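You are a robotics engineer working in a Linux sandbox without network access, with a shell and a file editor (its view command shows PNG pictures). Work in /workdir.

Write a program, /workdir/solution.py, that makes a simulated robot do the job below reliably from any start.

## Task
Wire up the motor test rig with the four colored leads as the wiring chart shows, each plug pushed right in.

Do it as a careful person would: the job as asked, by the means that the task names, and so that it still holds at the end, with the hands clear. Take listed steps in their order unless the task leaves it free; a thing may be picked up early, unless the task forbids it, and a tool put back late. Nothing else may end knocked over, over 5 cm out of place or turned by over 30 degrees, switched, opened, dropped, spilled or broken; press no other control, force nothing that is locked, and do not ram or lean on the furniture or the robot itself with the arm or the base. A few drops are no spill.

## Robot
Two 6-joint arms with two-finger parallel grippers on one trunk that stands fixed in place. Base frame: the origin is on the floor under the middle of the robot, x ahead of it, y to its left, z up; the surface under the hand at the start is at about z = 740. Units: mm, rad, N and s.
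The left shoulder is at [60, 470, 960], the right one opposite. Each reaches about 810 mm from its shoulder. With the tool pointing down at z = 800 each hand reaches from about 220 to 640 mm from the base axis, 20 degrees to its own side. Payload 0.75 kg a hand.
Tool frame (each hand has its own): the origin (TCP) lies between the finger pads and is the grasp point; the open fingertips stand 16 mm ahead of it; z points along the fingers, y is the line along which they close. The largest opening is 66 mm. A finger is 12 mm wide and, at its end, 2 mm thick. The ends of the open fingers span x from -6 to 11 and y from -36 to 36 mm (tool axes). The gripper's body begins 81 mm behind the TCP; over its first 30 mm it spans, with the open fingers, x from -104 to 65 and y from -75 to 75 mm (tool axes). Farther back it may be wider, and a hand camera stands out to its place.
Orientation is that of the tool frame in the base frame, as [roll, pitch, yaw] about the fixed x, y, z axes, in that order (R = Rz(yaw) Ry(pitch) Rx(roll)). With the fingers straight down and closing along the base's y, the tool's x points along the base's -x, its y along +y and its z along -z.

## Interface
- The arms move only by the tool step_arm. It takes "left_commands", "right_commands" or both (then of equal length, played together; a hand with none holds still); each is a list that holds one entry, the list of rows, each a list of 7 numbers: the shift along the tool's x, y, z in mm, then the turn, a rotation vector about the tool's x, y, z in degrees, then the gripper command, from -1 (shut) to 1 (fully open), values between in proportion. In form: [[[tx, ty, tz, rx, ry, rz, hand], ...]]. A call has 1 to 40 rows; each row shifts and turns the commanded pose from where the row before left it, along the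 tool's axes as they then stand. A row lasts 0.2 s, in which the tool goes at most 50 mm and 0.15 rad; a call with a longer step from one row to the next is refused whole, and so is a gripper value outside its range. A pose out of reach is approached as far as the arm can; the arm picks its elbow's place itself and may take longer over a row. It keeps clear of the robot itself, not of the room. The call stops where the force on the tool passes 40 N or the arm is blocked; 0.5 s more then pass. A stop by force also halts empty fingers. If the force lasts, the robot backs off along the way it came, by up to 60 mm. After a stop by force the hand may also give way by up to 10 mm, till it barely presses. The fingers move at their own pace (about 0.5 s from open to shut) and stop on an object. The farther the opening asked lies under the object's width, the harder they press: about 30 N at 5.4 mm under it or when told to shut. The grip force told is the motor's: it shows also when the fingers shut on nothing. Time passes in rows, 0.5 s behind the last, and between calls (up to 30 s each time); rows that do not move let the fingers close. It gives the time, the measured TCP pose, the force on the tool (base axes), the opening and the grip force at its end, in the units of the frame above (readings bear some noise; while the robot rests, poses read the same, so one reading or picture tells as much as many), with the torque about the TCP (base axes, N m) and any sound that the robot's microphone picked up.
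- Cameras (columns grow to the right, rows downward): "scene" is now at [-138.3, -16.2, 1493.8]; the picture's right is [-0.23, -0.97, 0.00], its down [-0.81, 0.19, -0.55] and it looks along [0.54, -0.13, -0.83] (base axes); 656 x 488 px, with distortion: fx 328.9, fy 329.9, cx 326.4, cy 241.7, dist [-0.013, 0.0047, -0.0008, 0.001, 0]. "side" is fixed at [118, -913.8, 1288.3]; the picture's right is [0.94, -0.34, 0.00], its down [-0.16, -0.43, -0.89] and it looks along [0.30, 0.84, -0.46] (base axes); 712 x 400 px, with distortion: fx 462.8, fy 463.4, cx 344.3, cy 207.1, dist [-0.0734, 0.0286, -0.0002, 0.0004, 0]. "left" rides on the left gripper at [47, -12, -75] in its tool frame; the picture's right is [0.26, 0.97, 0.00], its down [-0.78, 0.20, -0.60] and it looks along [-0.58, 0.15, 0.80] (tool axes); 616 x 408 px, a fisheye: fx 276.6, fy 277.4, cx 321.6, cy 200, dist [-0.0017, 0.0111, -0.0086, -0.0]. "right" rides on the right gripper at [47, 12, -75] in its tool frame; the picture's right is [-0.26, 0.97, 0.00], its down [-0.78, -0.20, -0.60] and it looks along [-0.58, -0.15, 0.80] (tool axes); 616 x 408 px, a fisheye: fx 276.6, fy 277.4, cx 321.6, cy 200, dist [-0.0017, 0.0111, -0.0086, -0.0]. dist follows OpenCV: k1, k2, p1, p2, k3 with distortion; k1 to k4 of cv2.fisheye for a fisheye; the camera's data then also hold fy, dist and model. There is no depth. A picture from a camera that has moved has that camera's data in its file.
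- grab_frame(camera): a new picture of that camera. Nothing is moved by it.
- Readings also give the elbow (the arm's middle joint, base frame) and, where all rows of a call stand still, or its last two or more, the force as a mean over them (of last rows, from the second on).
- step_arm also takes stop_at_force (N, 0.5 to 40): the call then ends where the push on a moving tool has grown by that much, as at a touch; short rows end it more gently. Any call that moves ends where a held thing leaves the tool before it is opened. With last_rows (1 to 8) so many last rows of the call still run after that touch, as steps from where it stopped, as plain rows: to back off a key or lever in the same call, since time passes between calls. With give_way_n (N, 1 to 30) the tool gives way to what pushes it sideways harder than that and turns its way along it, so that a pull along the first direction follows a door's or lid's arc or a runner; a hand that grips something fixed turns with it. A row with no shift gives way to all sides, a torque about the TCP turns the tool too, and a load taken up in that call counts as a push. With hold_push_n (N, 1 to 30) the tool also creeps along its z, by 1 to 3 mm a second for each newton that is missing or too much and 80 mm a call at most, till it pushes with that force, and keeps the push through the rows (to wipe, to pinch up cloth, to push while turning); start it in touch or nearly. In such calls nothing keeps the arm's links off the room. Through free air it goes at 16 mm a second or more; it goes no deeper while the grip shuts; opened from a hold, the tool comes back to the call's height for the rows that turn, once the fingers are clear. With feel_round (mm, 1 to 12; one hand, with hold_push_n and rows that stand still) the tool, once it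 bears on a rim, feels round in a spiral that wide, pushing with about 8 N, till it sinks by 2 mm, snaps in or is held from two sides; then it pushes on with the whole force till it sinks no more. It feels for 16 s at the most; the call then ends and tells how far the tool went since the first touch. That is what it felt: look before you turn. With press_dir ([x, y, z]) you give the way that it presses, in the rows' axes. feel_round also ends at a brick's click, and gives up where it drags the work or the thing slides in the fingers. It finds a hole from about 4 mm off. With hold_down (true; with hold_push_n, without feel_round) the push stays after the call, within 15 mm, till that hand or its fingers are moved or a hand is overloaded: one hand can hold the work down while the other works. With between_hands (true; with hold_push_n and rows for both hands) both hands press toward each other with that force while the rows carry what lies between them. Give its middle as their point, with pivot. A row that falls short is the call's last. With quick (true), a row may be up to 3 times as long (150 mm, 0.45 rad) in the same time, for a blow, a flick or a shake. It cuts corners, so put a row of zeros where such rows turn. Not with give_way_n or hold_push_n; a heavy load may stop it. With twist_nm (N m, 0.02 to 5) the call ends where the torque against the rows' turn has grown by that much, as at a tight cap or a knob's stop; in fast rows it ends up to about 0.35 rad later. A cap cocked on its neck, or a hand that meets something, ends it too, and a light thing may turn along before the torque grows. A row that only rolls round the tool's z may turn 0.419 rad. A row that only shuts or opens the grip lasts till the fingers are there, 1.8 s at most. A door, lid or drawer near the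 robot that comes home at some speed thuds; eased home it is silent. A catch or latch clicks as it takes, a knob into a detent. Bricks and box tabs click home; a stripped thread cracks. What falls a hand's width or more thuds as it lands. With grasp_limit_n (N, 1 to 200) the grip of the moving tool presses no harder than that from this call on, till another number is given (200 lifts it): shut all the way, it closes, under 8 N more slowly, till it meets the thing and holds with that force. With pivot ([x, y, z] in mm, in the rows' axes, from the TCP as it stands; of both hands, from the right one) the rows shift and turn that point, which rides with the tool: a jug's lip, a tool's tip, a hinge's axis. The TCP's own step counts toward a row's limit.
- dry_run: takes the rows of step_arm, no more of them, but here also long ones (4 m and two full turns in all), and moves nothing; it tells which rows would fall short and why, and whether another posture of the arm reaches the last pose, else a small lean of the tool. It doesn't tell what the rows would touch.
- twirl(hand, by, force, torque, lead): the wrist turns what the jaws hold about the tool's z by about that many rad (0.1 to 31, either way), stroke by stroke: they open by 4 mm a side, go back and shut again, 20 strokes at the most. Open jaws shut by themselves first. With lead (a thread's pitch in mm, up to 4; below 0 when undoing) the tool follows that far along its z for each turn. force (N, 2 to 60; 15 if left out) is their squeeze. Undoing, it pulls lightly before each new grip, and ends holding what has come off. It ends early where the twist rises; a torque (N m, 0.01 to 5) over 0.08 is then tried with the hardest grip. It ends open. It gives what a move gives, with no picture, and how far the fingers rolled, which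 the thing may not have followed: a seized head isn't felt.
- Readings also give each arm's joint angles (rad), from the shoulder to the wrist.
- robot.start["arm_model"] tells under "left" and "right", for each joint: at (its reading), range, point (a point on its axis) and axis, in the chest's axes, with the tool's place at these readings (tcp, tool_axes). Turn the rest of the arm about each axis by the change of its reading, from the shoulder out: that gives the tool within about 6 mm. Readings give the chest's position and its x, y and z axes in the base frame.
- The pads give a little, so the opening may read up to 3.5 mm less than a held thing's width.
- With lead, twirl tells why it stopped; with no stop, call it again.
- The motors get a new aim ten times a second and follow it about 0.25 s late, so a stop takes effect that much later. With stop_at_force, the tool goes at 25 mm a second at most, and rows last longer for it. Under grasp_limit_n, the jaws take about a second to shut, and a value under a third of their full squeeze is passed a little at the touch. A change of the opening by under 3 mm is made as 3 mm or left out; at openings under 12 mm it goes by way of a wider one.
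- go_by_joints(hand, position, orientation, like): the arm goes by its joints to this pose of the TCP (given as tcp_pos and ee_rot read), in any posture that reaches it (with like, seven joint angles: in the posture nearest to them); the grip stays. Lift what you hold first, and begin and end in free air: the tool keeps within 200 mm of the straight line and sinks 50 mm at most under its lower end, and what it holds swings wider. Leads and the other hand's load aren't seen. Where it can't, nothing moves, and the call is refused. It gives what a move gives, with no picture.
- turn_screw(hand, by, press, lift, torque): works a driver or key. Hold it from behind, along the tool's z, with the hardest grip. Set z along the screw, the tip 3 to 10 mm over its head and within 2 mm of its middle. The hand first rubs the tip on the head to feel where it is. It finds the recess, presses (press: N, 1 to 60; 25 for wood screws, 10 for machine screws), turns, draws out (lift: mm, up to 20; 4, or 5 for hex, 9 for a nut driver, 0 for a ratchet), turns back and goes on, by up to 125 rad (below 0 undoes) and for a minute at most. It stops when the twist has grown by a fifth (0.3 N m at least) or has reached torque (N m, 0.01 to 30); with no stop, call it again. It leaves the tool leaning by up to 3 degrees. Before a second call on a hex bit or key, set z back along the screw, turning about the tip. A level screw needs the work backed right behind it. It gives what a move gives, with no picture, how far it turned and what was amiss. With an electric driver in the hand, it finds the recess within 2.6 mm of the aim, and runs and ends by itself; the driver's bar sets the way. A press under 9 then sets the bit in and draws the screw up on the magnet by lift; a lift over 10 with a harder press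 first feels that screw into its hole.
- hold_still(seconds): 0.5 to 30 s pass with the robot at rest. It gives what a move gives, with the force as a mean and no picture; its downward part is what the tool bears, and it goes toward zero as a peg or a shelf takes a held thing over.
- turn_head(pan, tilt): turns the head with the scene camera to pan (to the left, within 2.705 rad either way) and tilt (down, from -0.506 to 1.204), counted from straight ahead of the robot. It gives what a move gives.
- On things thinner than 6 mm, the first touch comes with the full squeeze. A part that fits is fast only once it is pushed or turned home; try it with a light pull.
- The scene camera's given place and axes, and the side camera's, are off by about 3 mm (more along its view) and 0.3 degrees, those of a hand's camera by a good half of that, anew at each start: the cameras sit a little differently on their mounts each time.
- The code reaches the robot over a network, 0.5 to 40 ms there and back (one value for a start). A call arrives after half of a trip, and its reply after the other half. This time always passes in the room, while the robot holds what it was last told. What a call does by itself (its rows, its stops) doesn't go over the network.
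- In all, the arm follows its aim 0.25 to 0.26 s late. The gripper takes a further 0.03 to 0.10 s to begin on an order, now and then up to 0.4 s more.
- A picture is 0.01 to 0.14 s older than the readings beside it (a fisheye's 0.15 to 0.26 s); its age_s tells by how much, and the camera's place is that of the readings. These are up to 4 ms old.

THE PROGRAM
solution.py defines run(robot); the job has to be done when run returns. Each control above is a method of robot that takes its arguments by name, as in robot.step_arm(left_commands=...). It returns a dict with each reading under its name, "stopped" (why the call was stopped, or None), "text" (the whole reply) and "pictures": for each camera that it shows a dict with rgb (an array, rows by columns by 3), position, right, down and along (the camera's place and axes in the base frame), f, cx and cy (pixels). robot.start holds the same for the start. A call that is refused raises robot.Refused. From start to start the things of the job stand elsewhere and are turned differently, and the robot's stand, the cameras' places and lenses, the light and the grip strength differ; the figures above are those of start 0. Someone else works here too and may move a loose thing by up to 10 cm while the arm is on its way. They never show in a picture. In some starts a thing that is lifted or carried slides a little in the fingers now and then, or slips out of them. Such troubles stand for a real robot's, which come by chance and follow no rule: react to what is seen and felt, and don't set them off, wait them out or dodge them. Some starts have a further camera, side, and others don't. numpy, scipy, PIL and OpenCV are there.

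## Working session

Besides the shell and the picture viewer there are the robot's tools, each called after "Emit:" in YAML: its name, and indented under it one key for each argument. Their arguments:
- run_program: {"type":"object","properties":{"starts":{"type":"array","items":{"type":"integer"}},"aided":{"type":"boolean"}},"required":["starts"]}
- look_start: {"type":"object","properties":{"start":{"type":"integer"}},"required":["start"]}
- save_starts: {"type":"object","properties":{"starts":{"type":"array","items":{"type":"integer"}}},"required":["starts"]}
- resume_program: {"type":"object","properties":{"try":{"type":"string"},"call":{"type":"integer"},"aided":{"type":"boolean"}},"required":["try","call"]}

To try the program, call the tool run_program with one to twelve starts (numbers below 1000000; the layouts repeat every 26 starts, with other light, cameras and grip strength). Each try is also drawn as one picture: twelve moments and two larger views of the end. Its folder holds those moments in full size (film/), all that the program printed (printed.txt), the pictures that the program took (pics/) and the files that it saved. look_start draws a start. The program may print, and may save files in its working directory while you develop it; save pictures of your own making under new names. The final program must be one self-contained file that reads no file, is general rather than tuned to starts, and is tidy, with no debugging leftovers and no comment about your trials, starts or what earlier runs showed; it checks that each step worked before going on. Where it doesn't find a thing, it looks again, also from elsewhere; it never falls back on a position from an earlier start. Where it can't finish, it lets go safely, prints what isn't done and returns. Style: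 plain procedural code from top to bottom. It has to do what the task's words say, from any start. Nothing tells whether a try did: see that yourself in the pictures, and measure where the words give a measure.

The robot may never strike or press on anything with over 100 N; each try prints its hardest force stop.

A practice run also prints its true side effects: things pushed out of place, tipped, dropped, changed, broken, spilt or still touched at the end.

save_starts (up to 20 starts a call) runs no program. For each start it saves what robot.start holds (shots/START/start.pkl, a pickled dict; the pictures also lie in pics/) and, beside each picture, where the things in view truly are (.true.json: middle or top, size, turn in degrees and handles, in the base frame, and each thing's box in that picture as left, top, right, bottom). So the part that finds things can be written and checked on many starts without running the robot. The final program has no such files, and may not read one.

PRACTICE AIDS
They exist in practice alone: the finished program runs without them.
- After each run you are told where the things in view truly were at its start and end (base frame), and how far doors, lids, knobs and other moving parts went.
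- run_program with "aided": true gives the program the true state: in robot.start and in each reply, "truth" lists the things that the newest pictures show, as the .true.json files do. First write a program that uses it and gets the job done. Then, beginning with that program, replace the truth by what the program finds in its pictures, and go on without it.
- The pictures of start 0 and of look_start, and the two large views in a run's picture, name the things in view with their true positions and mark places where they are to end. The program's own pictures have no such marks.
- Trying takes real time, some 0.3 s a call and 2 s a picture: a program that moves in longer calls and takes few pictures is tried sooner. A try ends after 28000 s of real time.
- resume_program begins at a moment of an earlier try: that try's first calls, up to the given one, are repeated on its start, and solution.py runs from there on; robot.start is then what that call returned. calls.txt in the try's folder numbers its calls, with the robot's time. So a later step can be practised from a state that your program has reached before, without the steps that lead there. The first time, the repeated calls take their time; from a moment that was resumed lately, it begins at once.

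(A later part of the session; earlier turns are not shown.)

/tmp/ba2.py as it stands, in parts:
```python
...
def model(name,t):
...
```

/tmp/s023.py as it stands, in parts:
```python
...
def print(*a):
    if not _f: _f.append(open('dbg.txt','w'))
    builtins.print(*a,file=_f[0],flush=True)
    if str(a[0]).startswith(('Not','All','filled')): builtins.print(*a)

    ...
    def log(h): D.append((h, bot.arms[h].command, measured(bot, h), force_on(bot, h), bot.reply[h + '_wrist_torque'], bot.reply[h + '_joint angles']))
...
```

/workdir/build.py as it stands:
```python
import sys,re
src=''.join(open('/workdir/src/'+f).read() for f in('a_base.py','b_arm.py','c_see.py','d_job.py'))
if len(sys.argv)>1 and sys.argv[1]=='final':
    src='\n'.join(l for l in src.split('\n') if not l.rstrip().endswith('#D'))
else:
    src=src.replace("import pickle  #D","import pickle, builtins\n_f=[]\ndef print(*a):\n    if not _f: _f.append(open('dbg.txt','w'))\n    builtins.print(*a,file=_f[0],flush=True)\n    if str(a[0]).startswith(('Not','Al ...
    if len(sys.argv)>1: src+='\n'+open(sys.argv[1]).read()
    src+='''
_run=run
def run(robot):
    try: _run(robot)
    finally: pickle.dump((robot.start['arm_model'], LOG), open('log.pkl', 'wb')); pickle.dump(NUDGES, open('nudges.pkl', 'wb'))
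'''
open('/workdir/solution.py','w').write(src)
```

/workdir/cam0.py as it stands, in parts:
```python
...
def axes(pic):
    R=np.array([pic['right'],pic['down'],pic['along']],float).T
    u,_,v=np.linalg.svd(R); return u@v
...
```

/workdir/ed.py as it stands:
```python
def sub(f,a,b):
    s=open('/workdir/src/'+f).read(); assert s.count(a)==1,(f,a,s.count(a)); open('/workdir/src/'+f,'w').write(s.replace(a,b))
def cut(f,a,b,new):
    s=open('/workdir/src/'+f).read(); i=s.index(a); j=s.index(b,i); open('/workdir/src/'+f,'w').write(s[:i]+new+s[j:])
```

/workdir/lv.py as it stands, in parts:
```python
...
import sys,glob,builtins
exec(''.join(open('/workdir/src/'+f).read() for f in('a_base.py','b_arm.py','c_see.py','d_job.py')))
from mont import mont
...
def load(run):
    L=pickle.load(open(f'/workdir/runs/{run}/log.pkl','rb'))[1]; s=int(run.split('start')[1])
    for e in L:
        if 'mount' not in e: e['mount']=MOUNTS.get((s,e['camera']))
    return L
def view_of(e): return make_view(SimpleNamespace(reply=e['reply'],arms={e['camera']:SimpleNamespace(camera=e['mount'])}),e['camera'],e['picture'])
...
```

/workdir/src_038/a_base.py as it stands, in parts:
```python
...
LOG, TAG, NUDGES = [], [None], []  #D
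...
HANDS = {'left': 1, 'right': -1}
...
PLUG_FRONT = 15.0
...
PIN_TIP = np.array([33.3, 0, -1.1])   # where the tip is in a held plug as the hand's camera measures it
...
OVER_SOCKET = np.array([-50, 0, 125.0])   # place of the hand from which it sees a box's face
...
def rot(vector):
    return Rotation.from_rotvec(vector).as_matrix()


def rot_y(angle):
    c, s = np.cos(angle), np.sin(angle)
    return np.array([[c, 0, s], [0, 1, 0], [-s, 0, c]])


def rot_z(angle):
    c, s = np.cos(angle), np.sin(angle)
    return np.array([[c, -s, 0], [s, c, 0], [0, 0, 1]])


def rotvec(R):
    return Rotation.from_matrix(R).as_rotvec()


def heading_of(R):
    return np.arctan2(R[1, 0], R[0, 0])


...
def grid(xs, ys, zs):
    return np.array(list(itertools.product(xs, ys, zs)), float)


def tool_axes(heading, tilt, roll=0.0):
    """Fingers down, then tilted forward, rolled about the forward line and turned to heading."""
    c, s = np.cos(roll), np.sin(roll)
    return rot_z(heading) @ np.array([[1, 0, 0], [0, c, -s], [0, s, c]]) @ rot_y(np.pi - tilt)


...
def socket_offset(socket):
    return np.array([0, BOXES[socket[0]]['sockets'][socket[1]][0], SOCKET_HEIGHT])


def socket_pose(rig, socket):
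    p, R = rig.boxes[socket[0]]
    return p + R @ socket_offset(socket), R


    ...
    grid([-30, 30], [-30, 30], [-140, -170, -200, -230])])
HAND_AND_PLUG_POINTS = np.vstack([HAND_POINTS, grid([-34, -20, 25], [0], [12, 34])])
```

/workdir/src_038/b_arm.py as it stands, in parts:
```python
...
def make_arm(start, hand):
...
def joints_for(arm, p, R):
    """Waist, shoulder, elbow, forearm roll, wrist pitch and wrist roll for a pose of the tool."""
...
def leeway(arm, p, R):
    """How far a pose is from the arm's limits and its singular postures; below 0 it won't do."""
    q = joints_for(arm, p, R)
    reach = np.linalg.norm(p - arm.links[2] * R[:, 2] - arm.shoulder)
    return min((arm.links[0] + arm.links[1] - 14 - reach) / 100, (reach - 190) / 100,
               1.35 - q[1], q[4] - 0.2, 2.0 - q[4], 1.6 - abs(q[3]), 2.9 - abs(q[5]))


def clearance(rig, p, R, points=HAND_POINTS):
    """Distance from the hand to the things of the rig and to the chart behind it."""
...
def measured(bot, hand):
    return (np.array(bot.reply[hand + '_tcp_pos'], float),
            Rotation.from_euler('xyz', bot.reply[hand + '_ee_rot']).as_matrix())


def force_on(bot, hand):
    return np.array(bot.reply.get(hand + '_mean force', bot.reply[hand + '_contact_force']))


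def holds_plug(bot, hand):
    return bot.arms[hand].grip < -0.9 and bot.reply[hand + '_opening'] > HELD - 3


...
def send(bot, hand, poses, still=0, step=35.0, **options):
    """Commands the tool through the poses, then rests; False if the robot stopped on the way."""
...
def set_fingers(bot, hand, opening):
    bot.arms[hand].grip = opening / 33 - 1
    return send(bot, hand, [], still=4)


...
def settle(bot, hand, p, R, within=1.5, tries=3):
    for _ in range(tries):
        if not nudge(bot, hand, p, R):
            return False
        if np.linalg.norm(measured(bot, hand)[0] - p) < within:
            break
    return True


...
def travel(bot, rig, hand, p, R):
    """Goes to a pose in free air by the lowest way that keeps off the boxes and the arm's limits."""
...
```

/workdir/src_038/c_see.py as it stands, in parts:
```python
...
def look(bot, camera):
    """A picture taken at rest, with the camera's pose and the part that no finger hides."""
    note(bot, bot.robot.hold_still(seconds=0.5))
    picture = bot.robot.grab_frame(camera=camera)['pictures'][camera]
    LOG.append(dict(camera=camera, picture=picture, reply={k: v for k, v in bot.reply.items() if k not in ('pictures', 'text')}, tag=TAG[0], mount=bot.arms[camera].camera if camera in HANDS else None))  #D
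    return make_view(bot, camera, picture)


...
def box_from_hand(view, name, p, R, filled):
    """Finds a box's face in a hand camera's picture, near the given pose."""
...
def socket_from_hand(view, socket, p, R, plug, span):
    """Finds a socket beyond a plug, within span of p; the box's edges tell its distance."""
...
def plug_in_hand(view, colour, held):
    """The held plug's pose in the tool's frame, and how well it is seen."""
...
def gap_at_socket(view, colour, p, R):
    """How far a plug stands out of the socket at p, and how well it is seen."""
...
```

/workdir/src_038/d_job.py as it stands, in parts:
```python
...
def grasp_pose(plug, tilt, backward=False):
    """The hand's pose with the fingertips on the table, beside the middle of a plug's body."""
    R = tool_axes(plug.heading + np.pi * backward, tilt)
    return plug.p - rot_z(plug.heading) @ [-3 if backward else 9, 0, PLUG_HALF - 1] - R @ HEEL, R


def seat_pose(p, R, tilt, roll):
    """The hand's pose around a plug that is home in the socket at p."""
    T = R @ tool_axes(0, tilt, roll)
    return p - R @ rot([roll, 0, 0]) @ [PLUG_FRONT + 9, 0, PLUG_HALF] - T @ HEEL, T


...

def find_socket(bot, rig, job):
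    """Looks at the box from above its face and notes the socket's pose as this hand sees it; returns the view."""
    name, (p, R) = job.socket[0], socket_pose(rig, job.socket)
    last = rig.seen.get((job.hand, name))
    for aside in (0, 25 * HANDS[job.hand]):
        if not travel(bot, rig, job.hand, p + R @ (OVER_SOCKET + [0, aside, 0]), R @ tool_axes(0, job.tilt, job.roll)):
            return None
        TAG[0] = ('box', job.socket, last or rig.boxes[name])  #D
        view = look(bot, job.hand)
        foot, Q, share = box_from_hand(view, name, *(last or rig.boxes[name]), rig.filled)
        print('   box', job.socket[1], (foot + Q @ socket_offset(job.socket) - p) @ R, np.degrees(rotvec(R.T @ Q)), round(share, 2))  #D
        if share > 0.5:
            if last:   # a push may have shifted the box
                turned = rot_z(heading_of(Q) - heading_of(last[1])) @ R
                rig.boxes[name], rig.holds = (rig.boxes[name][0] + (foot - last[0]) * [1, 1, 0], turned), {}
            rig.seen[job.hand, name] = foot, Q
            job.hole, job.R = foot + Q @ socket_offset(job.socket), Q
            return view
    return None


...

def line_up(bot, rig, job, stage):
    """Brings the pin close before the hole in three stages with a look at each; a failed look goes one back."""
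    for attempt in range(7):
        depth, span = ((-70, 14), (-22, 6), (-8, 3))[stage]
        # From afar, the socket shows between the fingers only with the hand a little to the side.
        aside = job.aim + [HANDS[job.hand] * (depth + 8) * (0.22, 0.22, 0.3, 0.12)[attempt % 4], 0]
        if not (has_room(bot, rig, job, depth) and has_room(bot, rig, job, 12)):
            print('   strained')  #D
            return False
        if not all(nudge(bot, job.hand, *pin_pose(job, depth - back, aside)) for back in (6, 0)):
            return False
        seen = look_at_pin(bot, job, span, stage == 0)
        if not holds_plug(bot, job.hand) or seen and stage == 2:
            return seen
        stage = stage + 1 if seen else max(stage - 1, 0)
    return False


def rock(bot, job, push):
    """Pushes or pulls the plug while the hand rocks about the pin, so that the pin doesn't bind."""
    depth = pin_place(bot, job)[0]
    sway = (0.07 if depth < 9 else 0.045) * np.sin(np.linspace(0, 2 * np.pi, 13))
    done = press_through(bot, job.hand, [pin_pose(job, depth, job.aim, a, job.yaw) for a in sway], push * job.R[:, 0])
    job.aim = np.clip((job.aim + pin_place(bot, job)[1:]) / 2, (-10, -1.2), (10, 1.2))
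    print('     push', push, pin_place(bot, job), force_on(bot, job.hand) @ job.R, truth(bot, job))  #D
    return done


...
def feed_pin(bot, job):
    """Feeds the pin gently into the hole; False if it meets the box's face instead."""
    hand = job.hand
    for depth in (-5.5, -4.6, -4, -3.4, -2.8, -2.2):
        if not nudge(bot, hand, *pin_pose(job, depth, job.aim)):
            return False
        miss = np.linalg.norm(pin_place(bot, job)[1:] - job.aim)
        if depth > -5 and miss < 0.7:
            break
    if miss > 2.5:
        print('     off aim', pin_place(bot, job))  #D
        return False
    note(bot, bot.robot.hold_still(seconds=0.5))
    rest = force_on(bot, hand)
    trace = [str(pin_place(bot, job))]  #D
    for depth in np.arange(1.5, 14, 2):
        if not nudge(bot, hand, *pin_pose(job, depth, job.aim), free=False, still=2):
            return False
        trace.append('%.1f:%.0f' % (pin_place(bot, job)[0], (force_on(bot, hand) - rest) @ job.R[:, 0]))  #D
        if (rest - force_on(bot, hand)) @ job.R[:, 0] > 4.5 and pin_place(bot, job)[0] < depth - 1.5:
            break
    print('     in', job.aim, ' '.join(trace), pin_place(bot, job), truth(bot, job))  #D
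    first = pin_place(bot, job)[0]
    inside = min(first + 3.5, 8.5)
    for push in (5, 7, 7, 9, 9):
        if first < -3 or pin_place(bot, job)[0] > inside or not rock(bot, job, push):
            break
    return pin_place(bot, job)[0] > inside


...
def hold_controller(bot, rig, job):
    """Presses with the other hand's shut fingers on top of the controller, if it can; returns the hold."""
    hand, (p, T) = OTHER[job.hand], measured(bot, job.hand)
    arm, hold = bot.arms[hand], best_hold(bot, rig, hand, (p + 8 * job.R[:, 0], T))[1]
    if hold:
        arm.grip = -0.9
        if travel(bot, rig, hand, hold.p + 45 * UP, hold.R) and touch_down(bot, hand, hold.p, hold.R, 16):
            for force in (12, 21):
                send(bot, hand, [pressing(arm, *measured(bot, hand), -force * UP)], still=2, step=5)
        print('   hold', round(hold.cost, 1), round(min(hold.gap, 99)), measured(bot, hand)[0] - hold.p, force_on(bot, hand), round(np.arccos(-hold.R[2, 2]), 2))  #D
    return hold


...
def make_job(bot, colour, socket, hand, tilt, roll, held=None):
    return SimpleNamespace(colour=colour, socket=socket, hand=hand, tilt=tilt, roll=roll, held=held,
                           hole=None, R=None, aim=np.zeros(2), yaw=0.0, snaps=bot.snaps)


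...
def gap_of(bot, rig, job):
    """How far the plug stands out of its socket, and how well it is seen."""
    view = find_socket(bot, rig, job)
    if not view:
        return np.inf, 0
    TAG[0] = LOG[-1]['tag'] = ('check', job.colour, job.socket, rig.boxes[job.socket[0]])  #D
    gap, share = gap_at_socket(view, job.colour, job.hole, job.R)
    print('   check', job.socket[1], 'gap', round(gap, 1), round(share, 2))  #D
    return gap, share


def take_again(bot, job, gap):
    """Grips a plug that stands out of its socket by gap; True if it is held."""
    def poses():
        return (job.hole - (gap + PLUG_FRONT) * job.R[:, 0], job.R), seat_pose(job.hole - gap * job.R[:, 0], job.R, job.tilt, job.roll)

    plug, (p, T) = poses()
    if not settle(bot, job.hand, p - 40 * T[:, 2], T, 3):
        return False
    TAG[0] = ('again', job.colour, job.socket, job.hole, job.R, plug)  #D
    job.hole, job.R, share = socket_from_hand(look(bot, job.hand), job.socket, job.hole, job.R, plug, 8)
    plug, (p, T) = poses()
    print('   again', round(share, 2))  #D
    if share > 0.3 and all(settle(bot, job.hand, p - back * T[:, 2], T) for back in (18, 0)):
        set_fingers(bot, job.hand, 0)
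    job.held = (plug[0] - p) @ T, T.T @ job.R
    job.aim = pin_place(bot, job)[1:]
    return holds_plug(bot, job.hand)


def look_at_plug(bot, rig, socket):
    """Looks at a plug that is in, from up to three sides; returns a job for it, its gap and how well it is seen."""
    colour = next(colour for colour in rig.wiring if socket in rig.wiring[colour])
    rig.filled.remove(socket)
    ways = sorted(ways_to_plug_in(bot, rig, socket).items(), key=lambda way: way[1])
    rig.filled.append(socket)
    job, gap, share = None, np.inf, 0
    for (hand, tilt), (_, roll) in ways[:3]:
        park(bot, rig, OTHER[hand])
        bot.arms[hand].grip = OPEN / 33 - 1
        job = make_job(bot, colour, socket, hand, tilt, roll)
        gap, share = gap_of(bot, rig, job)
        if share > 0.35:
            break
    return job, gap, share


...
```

```bash
cd /workdir; python - <<'E'
from lv import *
np.set_printoptions(precision=2)
run='038_start37'; L=load(run); model=pickle.load(open(f'runs/{run}/log.pkl','rb'))[0]
st={'arm_model':model,'chest axes':np.eye(3),'chest position':np.array(L[0]['reply']['chest position'])}
arms={h:make_arm(st,h) for h in HANDS}
print([np.round(r,2).tolist() for r in model['left']['range']], arms['left'].links, arms['left'].shoulder)
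for i,e in enumerate(L):
    r=e['reply']
    if 720<r['t']<800 and e['camera']=='left':
        p,R=view_of(e)['tool']; a=arms['left']
        g=grasp_pose(e['tag'][2],.45)
        print(i,e['tag'][0],round(r['t']),p,np.array(r['left_joint angles']),joints_for(a,p,R),'back',(g[0]-p)@g[1],'wrist',p-a.links[2]*R[:,2],'leeway %.2f goal %.2f'%(leeway(a,p,R),leeway(a,*g)),joints_for(a,*g),r['left_elbow'])
E
grep -n '!' runs/038_start37/dbg.txt | grep -v snap | head
```

```text
[[-3.05, 3.05], [-1.82, 1.22], [0.0, 0.0], [0.03, 3.11], [-3.05, 3.05], [-1.83, 2.2], [-3.05, 3.05]] [305.84 300.06 199.72] [ 59.9 470.2 960. ]
71 hover 727 [219.   50.2 863.4] [ 1.39  0.55  0.    1.52 -0.45  1.27  2.09] [-1.39  0.74  1.32  0.45  1.27 -2.09] back [  4.98  -2.89 113.18] wrist [ 142.86    6.91 1042.89] leeway 0.61 goal 0.43 [-1.3   0.92  1.41  0.53  1.   -2.15] [95.9, 266.9, 1186.0]
72 hover 729 [197.9  44.9 863.5] [ 1.43  0.58  0.    1.46 -0.41  1.35  2.22] [-1.43  0.78  1.26  0.41  1.36 -2.22] back [  5.11  -0.32 113.23] wrist [ 125.98   -8.18 1042.1 ] leeway 0.57 goal 0.43 [-1.34  0.92  1.4   0.47  1.07 -2.28] [89.1, 257.1, 1177.9]
73 near 733 [203.9  49.9 830.4] [ 1.42  0.63  0.    1.5  -0.42  1.27  2.25] [-1.42  0.82  1.3   0.42  1.27 -2.25] back [ 4.73  0.73 90.95] wrist [ 133.69   -3.36 1009.62] leeway 0.53 goal 0.40 [-1.35  0.95  1.4   0.47  1.04 -2.3 ] [94.9, 248.0, 1167.9]
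74 near 736 [204.2  50.7 829.5] [ 1.42  0.63  0.    1.5  -0.42  1.27  2.25] [-1.42  0.82  1.31  0.42  1.27 -2.25] back [ 0.22 -1.   93.88] wrist [ 133.83   -2.94 1008.55] leeway 0.53 goal 0.40 [-1.33  0.95  1.4   0.48  1.03 -2.29] [94.9, 248.0, 1167.9]
76 hover 766 [209.3  40.3 878.2] [ 1.41  0.53  0.    1.49 -0.43  1.29  2.07] [-1.41  0.72  1.29  0.43  1.29 -2.07] back [ -0.61   0.84 132.31] wrist [ 134.89    3.2  1059.79] leeway 0.63 goal 0.43 [-1.3   0.92  1.41  0.53  1.   -2.15] [92.1, 270.0, 1189.0]
77 hover 768 [183.4  33.2 879.1] [ 1.46  0.57  0.    1.41 -0.38  1.39  2.21] [-1.46  0.77  1.21  0.38  1.39 -2.21] back [  0.39   0.05 132.83] wrist [ 115.27  -14.41 1060.7 ] leeway 0.58 goal 0.42 [-1.35  0.93  1.38  0.46  1.08 -2.29] [84.1, 259.0, 1180.0]
78 near 772 [193.1  42.1 841.1] [ 1.44  0.61  0.    1.48 -0.4   1.28  2.24] [-1.44  0.81  1.29  0.4   1.28 -2.24] back [  1.59   0.85 101.55] wrist [ 124.2    -6.32 1022.2 ] leeway 0.54 goal 0.40 [-1.36  0.95  1.39  0.47  1.06 -2.3 ] [90.0, 250.9, 1172.0]
79 near 775 [193.1  42.6 840.1] [ 1.44  0.61  0.    1.49 -0.4   1.28  2.24] [-1.44  0.81  1.29  0.4   1.28 -2.24] back [ -4.05  -1.31 104.19] wrist [ 124.3    -6.25 1021.12] leeway 0.54 goal 0.40 [-1.34  0.95  1.39  0.47  1.05 -2.3 ] [90.0, 250.9, 1172.0]
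```

```bash
cd /workdir; cat > exp/keep.py <<'E'
def run(robot):
    bot = SimpleNamespace(robot=robot, reply=robot.start, arms={hand: make_arm(robot.start, hand) for hand in HANDS}, snaps=0, pops=0)
    for hand, arm in bot.arms.items(): arm.command = measured(bot, hand)
    send(bot, 'right', [(np.array([290, -430, 1000.0]), tool_axes(0, 0.1))], step=45)
    send(bot, 'left', [(np.array([350, 100, 880.0]), tool_axes(0, 0.3))], step=45)
    arm=bot.arms['left']; out=[]
    for y,h,tilt in itertools.product((-100,0,80,180),(-70,0,40,90),(0.1,0.3,0.45,0.62)):
        R=tool_axes(np.radians(h),tilt)
        track=[arm.command,(np.array([350,y,760.0]),R)]+[(np.array([x,y,760.0]),R) for x in range(330,169,-10)]
        rows=[np.r_[(p - p0) @ R0, np.degrees(rotvec(R0.T @ R)), 0].tolist() for (p0, R0), (p, R) in zip(track, track[1:])]
        r=robot.dry_run(left_commands=[rows]); out.append((y,h,tilt,r['text']))
    pickle.dump(out,open('keep.pkl','wb'))
E
python build.py exp/keep.py
```

```text
(no output)
```

Emit:
run_program:
  starts: [37]

```text
start 37: the program ran to its end; ended at 4 s after 66 calls; force stops 0; side effects: none; picture: runs/039_start37/film.png
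truly, at the start (base frame, mm): red lead middle [310.0, 31.0, 744.0]; red plug middle [408.0, 102.0, 745.0], turned -77.0 degrees; red plug middle [422.0, 15.0, 745.0], turned -75.0 degrees; black lead middle [264.0, -278.0, 743.0]; black plug middle [363.0, -215.0, 745.0], turned -80.0 degrees; black plug middle [379.0, -304.0, 745.0], turned -80.0 degrees; yellow lead middle [322.0, 274.0, 743.0]; yellow plug middle [432.0, 315.0, 745.0], turned -93.0 degrees; yellow plug middle [429.0, 225.0, 745.0], turned -92.0 degrees; blue lead middle [304.0, -58.0, 744.0]; blue plug middle [422.0, -50.0, 745.0], turned -107.0 degrees; blue plug middle [391.0, -135.0, 745.0], turned -110.0 degrees; motor stand middle [559.0, -222.0, 806.0], turned -108.0 degrees; speed controller middle [565.0, -5.0, 789.0], turned -91.0 degrees; bench supply middle [562.0, 202.0, 796.0], turned -80.0 degrees
truly, at the end (base frame, mm): red lead middle [310.0, 31.0, 744.0]; red plug middle [408.0, 102.0, 745.0], turned -77.0 degrees; red plug middle [422.0, 15.0, 745.0], turned -75.0 degrees; black lead middle [264.0, -278.0, 743.0]; black plug middle [363.0, -215.0, 745.0], turned -80.0 degrees; black plug middle [379.0, -304.0, 745.0], turned -80.0 degrees; yellow lead middle [322.0, 274.0, 743.0]; yellow plug middle [432.0, 315.0, 745.0], turned -93.0 degrees; yellow plug middle [429.0, 225.0, 745.0], turned -92.0 degrees; blue lead middle [304.0, -58.0, 744.0]; blue plug middle [422.0, -50.0, 745.0], turned -107.0 degrees; blue plug middle [391.0, -135.0, 745.0], turned -110.0 degrees; speed controller middle [565.0, -5.0, 789.0], turned -91.0 degrees; bench supply middle [562.0, 202.0, 796.0], turned -80.0 degrees; red thumb nut middle [434.0, -608.0, 837.0], turned -90.0 degrees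; motor pinion middle [434.0, -638.0, 781.0], turned to 0.0 degrees (shut 0.0, open 360.0)
truly, parts that move: motor pinion turns from 0 (shut) to 360 (open) degrees: 0 at the start, 0 to 0 on the way, 0 at the end
```

```bash
cd /workdir; python - <<'E'
import pickle,re
O=pickle.load(open('runs/039_start37/keep.pkl','rb'))
print(O[26][3][:1500])
E
```

```text
left hand would fall short: row 10, 11, 12, 13, 14, 15, 16, 17, 18 (row 10: the arm would meet the robot's body; short by 10.0 mm and 0.0 rad; no clear posture reaches the last pose from here)
```

```bash
cd /workdir; python - <<'E'
import pickle,re
from lv import *
O=pickle.load(open('runs/039_start37/keep.pkl','rb'))
model=pickle.load(open(f'runs/038_start37/log.pkl','rb'))[0]
st={'arm_model':model,'chest axes':np.eye(3),'chest position':np.array([-.1,0,960])}; a=make_arm(st,'left')
for y,h,tilt,t in O:
    m=re.search(r'\(row (\d+): ([^;]*);',t); R=tool_axes(np.radians(h),tilt)
    if m:
        k=int(m[1]); x=350-20-10*(k-2) if k>1 else 350; p=np.array([x,y,760.]); w=p-a.links[2]*R[:,2]
        print(y,h,tilt,'x',x,'wrist',w.astype(int),'w/2',(p-120*R[:,2]).astype(int),m[2][-22:],'lee %.2f'%leeway(a,p,R))
    else: print(y,h,tilt,'ok to 170')
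E
```

```text
-100 -70 0.1 x 350 wrist [343 -81 958] w/2 [345 -88 879] (1 is at the shoulder) lee -0.28
-100 -70 0.3 x 250 wrist [229 -44 950] w/2 [237 -66 874]  meet the robot's body lee 0.22
-100 -70 0.45 x 250 wrist [220 -18 939] w/2 [232 -50 868]  meet the robot's body lee 0.29
-100 -70 0.62 x 260 wrist [220   9 922] w/2 [236 -34 857]  meet the robot's body lee 0.04
-100 0 0.1 x 350 wrist [ 330 -100  958] w/2 [ 338 -100  879] (1 is at the shoulder) lee -0.39
-100 0 0.3 x 350 wrist [ 290 -100  950] w/2 [ 314 -100  874] (1 is at the shoulder) lee -0.24
-100 0 0.45 x 350 wrist [ 263 -100  939] w/2 [ 297 -100  868] (1 is at the shoulder) lee -0.22
-100 0 0.62 x 350 wrist [ 233 -100  922] w/2 [ 280 -100  857] (1 is at the shoulder) lee -0.12
-100 40 0.1 x 350 wrist [ 334 -112  958] w/2 [ 340 -107  879] (1 is at the shoulder) lee -0.52
-100 40 0.3 x 350 wrist [ 304 -137  950] w/2 [ 322 -122  874] (1 is at the shoulder) lee -0.64
-100 40 0.45 x 350 wrist [ 283 -155  939] w/2 [ 310 -133  868] (1 is at the shoulder) lee -0.73
-100 40 0.62 x 350 wrist [ 261 -174  922] w/2 [ 296 -144  857] (1 is at the shoulder) lee -0.84
-100 90 0.1 x 350 wrist [ 350 -119  958] w/2 [ 350 -111  879] (1 is at the shoulder) lee -0.66
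-100 90 0.3 x 350 wrist [ 350 -159  950] w/2 [ 350 -135  874] (1 is at the shoulder) lee -1.01
-100 90 0.45 x 350 wrist [ 350 -186  939] w/2 [ 350 -152  868] (1 is at the shoulder) lee -1.26
-100 90 0.62 x 350 wrist [ 350 -216  922] w/2 [ 350 -169  857] (1 is at the shoulder) lee -1.54
0 -70 0.1 x 240 wrist [233  18 958] w/2 [235  11 879]  meet the robot's body lee 0.42
0 -70 0.3 x 250 wrist [229  55 950] w/2 [237  33 874]  meet the robot's body lee 0.30
0 -70 0.45 x 250 wrist [220  81 939] w/2 [232  49 868]  meet the robot's body lee 0.06
0 -70 0.62 x 260 wrist [220 109 922] w/2 [236  65 857]  meet the robot's body lee -0.23
0 0 0.1 x 230 wrist [210   0 958] w/2 [218   0 879]  meet the robot's body lee 0.39
0 0 0.3 x 250 wrist [190   0 950] w/2 [214   0 874]  meet the robot's body lee 0.39
0 0 0.45 x 260 wrist [173   0 939] w/2 [207   0 868]  meet the robot's body lee 0.38
0 0 0.62 x 270 wrist [153   0 922] w/2 [200   0 857]  meet the robot's body lee 0.35
0 40 0.1 x 230 wrist [214 -12 958] w/2 [220  -7 879]  meet the robot's body lee 0.35
0 40 0.3 x 240 wrist [194 -37 950] w/2 [212 -22 874]  meet the robot's body lee 0.28
0 40 0.45 x 250 wrist [183 -55 939] w/2 [210 -33 868]  meet the robot's body lee 0.21
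0 40 0.62 x 270 wrist [181 -74 922] w/2 [216 -44 857]  meet the robot's body lee 0.10
0 90 0.1 x 230 wrist [230 -19 958] w/2 [230 -11 879]  meet the robot's body lee 0.07
0 90 0.3 x 350 wrist [350 -59 950] w/2 [350 -35 874] (1 is at the shoulder) lee -0.15
0 90 0.45 x 350 wrist [350 -86 939] w/2 [350 -52 868] (1 is at the shoulder) lee -0.36
0 90 0.62 x 350 wrist [ 350 -116  922] w/2 [350 -69 857] (1 is at the shoulder) lee -0.63
80 -70 0.1 x 240 wrist [233  98 958] w/2 [235  91 879]  meet the robot's body lee 0.43
80 -70 0.3 x 250 wrist [229 135 950] w/2 [237 113 874]  meet the robot's body lee 0.14
80 -70 0.45 x 250 wrist [220 161 939] w/2 [232 129 868]  meet the robot's body lee -0.09
80 -70 0.62 x 260 wrist [220 189 922] w/2 [236 145 857]  meet the robot's body lee -1.03
80 0 0.1 x 230 wrist [210  80 958] w/2 [218  80 879]  meet the robot's body lee 0.52
80 0 0.3 x 250 wrist [190  80 950] w/2 [214  80 874]  meet the robot's body lee 0.47
80 0 0.45 x 260 wrist [173  80 939] w/2 [207  80 868]  meet the robot's body lee 0.48
80 0 0.62 x 270 wrist [153  80 922] w/2 [200  80 857]  meet the robot's body lee 0.52
80 40 0.1 x 230 wrist [214  67 958] w/2 [220  72 879]  meet the robot's body lee 0.54
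80 40 0.3 x 240 wrist [194  42 950] w/2 [212  57 874]  meet the robot's body lee 0.49
80 40 0.45 x 250 wrist [183  24 939] w/2 [210  46 868]  meet the robot's body lee 0.43
80 40 0.62 x 270 wrist [181   5 922] w/2 [216  35 857]  meet the robot's body lee 0.35
80 90 0.1 x 230 wrist [230  60 958] w/2 [230  68 879]  meet the robot's body lee 0.12
80 90 0.3 x 240 wrist [240  20 950] w/2 [240  44 874]  meet the robot's body lee 0.08
80 90 0.45 x 240 wrist [240  -6 939] w/2 [240  27 868]  meet the robot's body lee 0.06
80 90 0.62 x 240 wrist [240 -36 922] w/2 [240  10 857]  meet the robot's body lee 0.05
180 -70 0.1 x 240 wrist [233 198 958] w/2 [235 191 879]  meet the robot's body lee 0.24
180 -70 0.3 x 250 wrist [229 235 950] w/2 [237 213 874]  meet the robot's body lee -0.02
180 -70 0.45 x 260 wrist [230 261 939] w/2 [242 229 868]  meet the robot's body lee -0.36
180 -70 0.62 x 350 wrist [310 289 922] w/2 [326 245 857] pose from this posture lee -0.33
180 0 0.1 x 230 wrist [210 180 958] w/2 [218 180 879]  meet the robot's body lee 0.31
180 0 0.3 x 250 wrist [190 180 950] w/2 [214 180 874]  meet the robot's body lee 0.27
180 0 0.45 x 260 wrist [173 180 939] w/2 [207 180 868]  meet the robot's body lee 0.30
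180 0 0.62 x 270 wrist [153 180 922] w/2 [200 180 857]  meet the robot's body lee 0.29
180 40 0.1 x 230 wrist [214 167 958] w/2 [220 172 879]  meet the robot's body lee 0.41
180 40 0.3 x 240 wrist [194 142 950] w/2 [212 157 874]  meet the robot's body lee 0.53
180 40 0.45 x 250 wrist [183 124 939] w/2 [210 146 868]  meet the robot's body lee 0.53
180 40 0.62 x 270 wrist [181 105 922] w/2 [216 135 857]  meet the robot's body lee 0.42
180 90 0.1 x 230 wrist [230 160 958] w/2 [230 168 879]  meet the robot's body lee 0.20
180 90 0.3 x 240 wrist [240 120 950] w/2 [240 144 874]  meet the robot's body lee 0.12
180 90 0.45 x 240 wrist [240  93 939] w/2 [240 127 868]  meet the robot's body lee 0.07
180 90 0.62 x 240 wrist [240  63 922] w/2 [240 110 857]  meet the robot's body lee 0.04
```

```bash
cd /workdir; python - <<'E'
from ed import *
sub('a_base.py',"HAND_AND_PLUG_POINTS =","HAND_CORNERS = np.vstack([grid([-30, 30], [-75, 75], [-85]), grid([65], [-22, 22], [-85])])\nHAND_AND_PLUG_POINTS =")
sub('a_base.py',"HEEL = ","TRUNK = (170, 875)   # how far forward and up the robot's own body reaches\nHEEL = ")
sub('b_arm.py','''    """How far a pose is from the arm's limits and its singular postures; below 0 it won't do."""''','''    """How far a pose is from the arm's limits, its singular postures and the trunk; below 0 it won't do."""''')
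sub('b_arm.py',"    return min((arm.links[0] + arm.links[1] - 14 - reach) / 100, (reach - 190) / 100,\n",
"    off_trunk = ((p + HAND_CORNERS @ R.T)[:, ::2] - TRUNK).max(1).min()\n    return min((arm.links[0] + arm.links[1] - 14 - reach) / 100, (reach - 190) / 100, off_trunk / 100,\n")
sub('b_arm.py',"""        if np.linalg.norm(measured(bot, hand)[0] - p) < within:
            break
    return True
""","""        miss = np.linalg.norm(measured(bot, hand)[0] - p)
        if miss < within:
            break
    return miss < 12
""")
cut('d_job.py',"def find_socket(","def line_up(",'''# A hand is turned by some degrees from how it reads. So a job has the socket's axes twice:
# as that hand sees them (R) and as it has to move along them (axes).

def note_socket(job, view, hole, R):
    tcp = view['tool'][0]
    job.hole, job.R = tcp + job.axes @ R.T @ (hole - tcp), R


def socket_in(job, view):
    """The pose in which a view of the job's hand should show the socket."""
    tcp = view['tool'][0]
    return tcp + job.R @ job.axes.T @ (job.hole - tcp), job.R


def at_socket(job, p, T):
    """The reading with which the hand has this pose in the socket's frame."""
    return job.hole + job.axes @ p, job.R @ T


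def find_socket(bot, rig, job):
    """Looks at the box from above its face and notes where the socket is; returns the view, or None."""
    name, (p, R) = job.socket[0], socket_pose(rig, job.socket)
    last = rig.seen.get((job.hand, name))
    for aside in (0, 25 * HANDS[job.hand]):
        if not travel(bot, rig, job.hand, p + R @ (OVER_SOCKET + [0, aside, 0]), R @ tool_axes(0, job.tilt, job.roll)):
            return None
        TAG[0] = ('box', job.socket, last or rig.boxes[name])  #D
        view = look(bot, job.hand)
        foot, Q, share = box_from_hand(view, name, *(last or rig.boxes[name]), rig.filled)
        print('   box', job.socket[1], (foot + Q @ socket_offset(job.socket) - p) @ R, np.degrees(rotvec(R.T @ Q)), round(share, 2))  #D
        if share > 0.5:
            if last:   # a push may have shifted the box
                turned = rot_z(heading_of(Q) - heading_of(last[1])) @ R
                rig.boxes[name], rig.holds = (rig.boxes[name][0] + (foot - last[0]) * [1, 1, 0], turned), {}
            rig.seen[job.hand, name], job.axes = (foot, Q), rig.boxes[name][1]
            note_socket(job, view, foot + Q @ socket_offset(job.socket), Q)
            return view
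    return None


def pin_place(bot, job):
    """Where the tip of the held plug's pin is in the socket's frame."""
    p, T = measured(bot, job.hand)
    return (p - job.hole) @ job.axes + T @ (job.held[0] + job.held[1] @ PIN_TIP) @ job.R


def around_pin(job, depth, aside=(0, 0), pitch=0.0, yaw=0.0):
    """The hand's pose in the socket's frame with the pin at this depth, in line or leaning about the mouth."""
    lean = rot([0, pitch, yaw])
    T = lean @ rot_y(-0.03) @ rot([job.roll, 0, 0]) @ job.held[1].T
    return [depth / 2, *aside] + lean[:, 0] * depth / 2 - T @ (job.held[0] + job.held[1] @ PIN_TIP), T


def pin_pose(job, *place, **lean):
    return at_socket(job, *around_pin(job, *place, **lean))


def look_at_pin(bot, job, span, over_mat):
    """Measures the held plug and its socket in one picture; False if either isn't seen."""
    view = look(bot, job.hand)
    LOG[-1]['tag'] = ('socket', job.colour, job.socket, *socket_in(job, view), job.held, span)  #D
    held, plug_share = plug_in_hand(view, job.colour, job.held)
    if over_mat or job.colour != 'black':   # before a dark box, a black plug's outline isn't sure
        job.held = held
    tcp, T = view['tool']
    plug = tcp + T @ job.held[0], T @ job.held[1]
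    hole, R, share = socket_from_hand(view, job.socket, *socket_in(job, view), plug, span)
    moved = (hole - socket_in(job, view)[0]) @ R  #D
    if share > 0.55:
        note_socket(job, view, hole, R)
    print('   socket moved', moved, round(share, 2), 'tip', job.held[0] + job.held[1] @ PIN_TIP, round(plug_share, 2), 'at', pin_place(bot, job))  #D
    return share > 0.55 and plug_share > 0.4 and holds_plug(bot, job.hand)


def has_room(bot, rig, job, depth):
    """Whether the hand can hold the pin at this depth; the rig is known as the head camera sees it."""
    p, T = around_pin(job, depth)
    hole, R = socket_pose(rig, job.socket)
    return leeway(bot.arms[job.hand], *at_socket(job, p, T)) > -0.05 and clearance(rig, hole + R @ p, R @ T) > 0


''')
s=open('src/d_job.py').read()
s=s.replace("push * job.R[:, 0])","push * job.axes[:, 0])").replace("(p + 8 * job.R[:, 0], T)","(p + 8 * job.axes[:, 0], T)")
s=s.replace("(rest - force_on(bot, hand)) @ job.R[:, 0]","(rest - force_on(bot, hand)) @ job.axes[:, 0]")
s=s.replace("hole=None, R=None, aim","hole=None, R=None, axes=None, aim")
s=s.replace("gap_at_socket(view, job.colour, job.hole, job.R)","gap_at_socket(view, job.colour, *socket_in(job, view))")
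open('src/d_job.py','w').write(s)
cut('d_job.py',"def take_again(","def look_at_plug(",'''def take_again(bot, job, gap):
    """Grips a plug that stands out of its socket by gap; True if it is held."""
    middle = np.array([-gap - PLUG_FRONT, 0, 0])
    p, T = seat_pose(np.array([-gap, 0, 0]), np.eye(3), job.tilt, job.roll)
    if not settle(bot, job.hand, *at_socket(job, p - 40 * T[:, 2], T), 3):
        return False
    view = look(bot, job.hand)
    hole, R = socket_in(job, view)
    LOG[-1]['tag'] = ('again', job.colour, job.socket, hole, R, (hole + R @ middle, R))  #D
    hole, R, share = socket_from_hand(view, job.socket, hole, R, (hole + R @ middle, R), 8)
    print('   again', round(share, 2))  #D
    if share < 0.3:
        return False
    note_socket(job, view, hole, R)
    if all(settle(bot, job.hand, *at_socket(job, p - back * T[:, 2], T)) for back in (18, 0)):
        set_fingers(bot, job.hand, 0)
    job.held = (middle - p) @ T, T.T
    job.aim = pin_place(bot, job)[1:]
    return holds_plug(bot, job.hand)


''')
E
grep -n "job.R\b" src/d_job.py | cut -c1-140; python sh.py 038 39 90 700 | cut -c1-150 | head -110
```

```text
492:    job.hole, job.R = tcp + job.axes @ R.T @ (hole - tcp), R
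498:    return tcp + job.R @ job.axes.T @ (job.hole - tcp), job.R
503:    return job.hole + job.axes @ p, job.R @ T
530:    return (p - job.hole) @ job.axes + T @ (job.held[0] + job.held[1] @ PIN_TIP) @ job.R
592:    print('     push', push, pin_place(bot, job), force_on(bot, job.hand) @ job.R, truth(bot, job))  #D
618:        trace.append('%.1f:%.0f' % (pin_place(bot, job)[0], (force_on(bot, hand) - rest) @ job.R[:, 0]))  #D
== red 98 [(([372., -14.]), -40, 1.13)]
 plan left [372. -14. 745.5] -40 tilt 0.45 False ('controller', 'IN+') 0 1.4
 table red ['[376.9 -3.7 735.2] -41 m2.93 s0.96']
 table red ['[377. -8.3 735.2] -41 m3.09 s0.96']
 table red ['[376.8 -8.8 736.5] -42 m3.08 s0.93']
 in the way 25
RESULT not taken
== red 117 [(([372., -14.]), -40, 1.12)]
 plan left [372. -14. 745.5] -40 tilt 0.45 False ('controller', 'IN+') 0 1.4
 table red ['[376.9 -3.7 735.2] -41 m2.95 s0.98']
 table red ['[376.6 -7.7 735.4] -41 m3.10 s0.96']
 table red ['[376.6 -8.8 736.5] -42 m3.05 s0.91']
 in the way 27
RESULT not taken
== red 135 [(([372., -14.]), -40, 1.14)]
 plan left [278. 70. 745.5] -50 tilt 0.12 False None (([310. , 200. , 745.5]), -50) -4.3
 cable red ['[281. 82. 745.5] -50 s0.81', '[301. 58. 745.5] -50 s0.66']
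 cable red ['[280. 80. 745.5] -50 s0.85', '[300. 56. 745.5] -50 s0.35']
 cable red ['[279. 80. 745.5] -50 s0.87', '[298. 56. 745.5] -50 s0.39']
 down [1.1 -1.6 -3.3] -7.0 [-7.1 12.1 12.5] 1.9
 grip 2.7 28.5 [1.3 -1.5 -0.5] [-2.5 5.1 1.9]
RESULT tug True
== red 170 [(([336., 80.]), -70, 1.09)]
 plan left [336. 80. 745.5] -70 tilt 0.35 False ('controller', 'IN+') 0 2.5
 table red ['[332.3 82.4 734.4] -73 m2.91 s0.96']
 table red ['[333.6 77.2 735.] -73 m3.08 s1.00']
 table red ['[334.4 76.8 737.2] -74 m3.05 s0.93']
 in the way 3
 down [0.5 -1.1 3.2] 0.5 [-6.1 8.1 10.3] 2.6
 grip 9.9 27.9 [0.4 0.1 0.3] [0.1 -0.5 2.5]
 box IN+ [2.4 10.8 -3.6] [2.8 -0.8 -0.8] 0.84
 socket moved [2.3 -6.6 4.1] 1.0 tip [-29.6 -0.2 30.] 0.96 at [-73.3 -6.8 -7.]
 socket moved [-1. 0.6 -0.4] 1.0 tip [-30. -0.1 29.9] 0.91 at [-20.9 -3.9 0.2]
 socket moved [-1.1 0.2 -0.4] 0.99 tip [-30. -0.1 30.] 0.92 at [-6.4 -0.5 0.6]
 in [0. 0.] [-4.8 0.1 -0.6] 6.0:-7 [6. -0.5 -0.8] T [5. 0. -0.6] y1 p-3 box[536 -42]7
 down [1. 1.6 -5.2] -11.5 [-0.9 -1.3 6.1] 2.2
 hold 2.0 63 [0.5 2. -5.4] [5.1 2.3 26.7] 0.75
 box IN+ [2.9 10.1 -2.8] [3. -1.3 -1.] 0.89
 check IN+ gap 0.1 1.0
RESULT in IN+
== blue 281 [(([384., 108.]), 10, 1.14), (([380., -82.]), -20, 1.13)]
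 plan right [380. -82. 745.5] -20 tilt 0.45 False ('motor', 'M1') 0 0.5
 table blue ['[385. -79.8 752.1] -18 m3.01 s1.00']
 table blue ['[380.2 -79.1 750.2] -18 m3.18 s1.00']
 table blue ['[377.2 -76.5 750.7] -18 m2.92 s0.73']
 down [-0.3 0.4 -2.1] -7.0 [-4.6 -4.7 8.9] 2.2
 grip 9.9 28.1 [-0.1 -0.5 -1.] [-0.7 0.2 3.6]
 box M1 [5.5 1. 4.9] [-3.3 -4.5 4.4] 0.93
 socket moved [-2.9 16.2 3.5] 1.0 tip [-29.9 -0.5 28.1] 0.84 at [-68.4 -2.2 -1.4]
 socket moved [-3.3 -5.6 -0.5] 0.92 tip [-30.1 -0.4 28.2] 0.93 at [-18.7 8. 0.4]
 socket moved [-0.2 -1.3 -1.2] 0.97 tip [-30.3 -0.4 28.3] 0.95 at [-7.9 2.1 1.3]
 in [0. 0.] [-4.1 -0.3 -0.1] 1.0:-5 [1. 0.1 -1.1] T [0.9 1.1 0.] y-2 p2 box[548 -251]-18
 path right -0.01 -0.02 185 None
 box M1 [12. 4.1 10.8] [-1.9 -3.4 3.3] 0.77
 socket moved [-0.1 13.3 -3.1] 0.98 tip [-25.2 0.7 30.] 0.8 at [-74. 1.8 -0.]
 socket moved [-4.8 -2.6 -0.1] 0.87 tip [-25.6 0.4 30.3] 0.77 at [-16.1 5.4 0.6]
 socket moved [-0.3 -1.1 -0.8] 0.9 tip [-25.5 0.3 30.5] 0.76 at [-7.3 3.1 0.4]
 in [0. 0.] [-3. 0.7 1.3] 2.0:-7 [2. -0.1 -1.3] T [4. 0.4 0.6] y1 p5 box[556 -254]-21
 box M1 [12.5 3.6 4.8] [-4.7 -4.1 0.6] 0.95
 check M1 gap 0.0 0.96
RESULT in M1
== blue 450 [(([404., 52.]), 60, 1.08)]
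 plan right [346. -52. 745.5] -120 tilt 0.25 True None (([370. , -160. , 745.5]), -120) -5.1
 cable blue ['[352. -56. 745.5] -110 s0.77', '[340. -89. 745.5] -100 s0.63']
 cable blue ['[348. -54. 745.5] -110 s0.74', '[337. -82. 745.5] -110 s0.34']
 cable blue ['[346. -53. 745.5] -110 s0.78', '[335. -82. 745.5] -100 s0.32']
 down [0.2 0.9 -2.5] -7.0 [-3.2 -6.2 10.4] 2.3
 grip 0.0 21.8 [-0.2 0.6 0.8] [-3.1 -4.2 6.5]
RESULT tug True
== blue 485 [(([406., 46.]), 70, 1.02)]
 plan right [352. -62. 745.5] -120 tilt 0.25 True None (([370. , -160. , 745.5]), -120) -4.5
 cable blue ['[359. -64. 745.5] -110 s0.77', '[346. -93. 745.5] -110 s0.68']
 cable blue ['[355. -62. 745.5] -110 s0.73', '[342. -90. 745.5] -110 s0.36']
 cable blue ['[353. -62. 745.5] -110 s0.77', '[340. -91. 745.5] -110 s0.33']
 down [-0.1 0.3 -2.9] -4.5 [-0.2 -0.4 12.] 2.7
 grip 2.1 27.6 [0. 0.7 -0.2] [-3.1 -2.9 3.]
RESULT tug True
== blue 519 [(([412., -54.]), 80, 1.04)]
 plan right [412. -54. 745.5] 80 tilt 0.45 False ('controller', 'OUT B') 0 4.9
 table blue ['[404.9 -57.4 732.6] 83 m2.73 s0.82']
 table blue ['[401.5 -48. 733.6] 84 m2.76 s0.76']
 table blue ['[402.3 -47.3 735.6] 84 m2.80 s0.71']
 down [0. 0.7 5.] 3.0 [-0.7 -1.2 5.4] 2.2
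 grip 9.9 28.1 [-0.1 1.8 1.2] [-3.1 -3.3 2.8]
 box OUT B [1.7 -1.2 2.3] [-3.7 -3.7 5.] 0.88
 socket moved [12.9 -19.1 12.5] 0.37 tip [-25.4 0.3 35.2] 0.78 at [-70.4 14.7 -4.]
 socket moved [-10.4 -9.1 8.5] 0.25 tip [-25.7 0.4 35.4] 0.75 at [-68. 15.1 0.1]
 socket moved [22.5 -16.3 4.4] 0.33 tip [-25.7 0.4 35.4] 0.73 at [-68. 16.9 1.4]
 socket moved [-1.6 -14.1 3.8] 0.4 tip [-25.9 0.3 35.6] 0.79 at [-68.8 8.2 0.4]
 socket moved [-19.3 -7.7 11.] 0.29 tip [-26. 0.3 35.6] 0.79 at [-69.6 13.7 0.1]
 socket moved [20.5 -17.9 4.7] 0.4 tip [-26.1 0.3 35.6] 0.8 at [-69.3 13.3 0.6]
 socket moved [18.9 10.9 7.8] 0.25 tip [-26.3 0.2 35.9] 0.81 at [-68. 19. 1.]
RESULT not in True
 down [1. 1.1 5.] 2.0 [-1.8 -1.8 8.4] 2.6
== blue 584 [(([444., -124.]), 0, 1.19)]
 plan right [444. -124. 745.5] 0 tilt 0.45 False ('controller', 'OUT B') 0 1.4
 table blue ['[445.8 -122.5 747.2] 4 m3.00 s1.00']
 table blue ['[439.8 -120.4 747.8] 5 m3.14 s1.00']
 table blue ['[437.9 -118.9 747.6] 5 m3.09 s0.96']
 down [-0.6 -0.1 -0.3] -2.0 [-4.3 -3.4 7.7] 2.6
 grip 9.9 28.3 [-1.2 -0.2 -1.1] [-1.7 -1.4 2.5]
 box OUT B [1.2 -1. 2.8] [-3.9 -3.8 4.8] 0.91
 socket moved [10.6 -15.9 10.6] 0.3 tip [-30.9 -0.5 28.6] 0.78 at [-72.5 13.1 1.]
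 socket moved [9.9 -17.9 10.2] 0.28 tip [-31.1 -0.6 29.1] 0.77 at [-69.3 12.5 -1.1]
 socket moved [20.2 12.4 8.] 0.24 tip [-31.1 -0.6 29.2] 0.77 at [-68.8 17.1 -1.1]
 socket moved [20.4 -17.1 5.4] 0.34 tip [-31.1 -0.6 29.3] 0.76 at [-71. 8.2 -1.]
 socket moved [0.5 -13.7 2.] 0.35 tip [-31.1 -0.6 29.2] 0.77 at [-69.5 12.2 0.1]
 socket moved [14.1 -20. 7.9] 0.34 tip [-31. -0.6 29.2] 0.78 at [-68.6 12.6 0.3]
 socket moved [21. 13. 7.4] 0.25 tip [-31. -0.6 29.1] 0.74 at [-70.3 18. -1.2]
RESULT not in True
```

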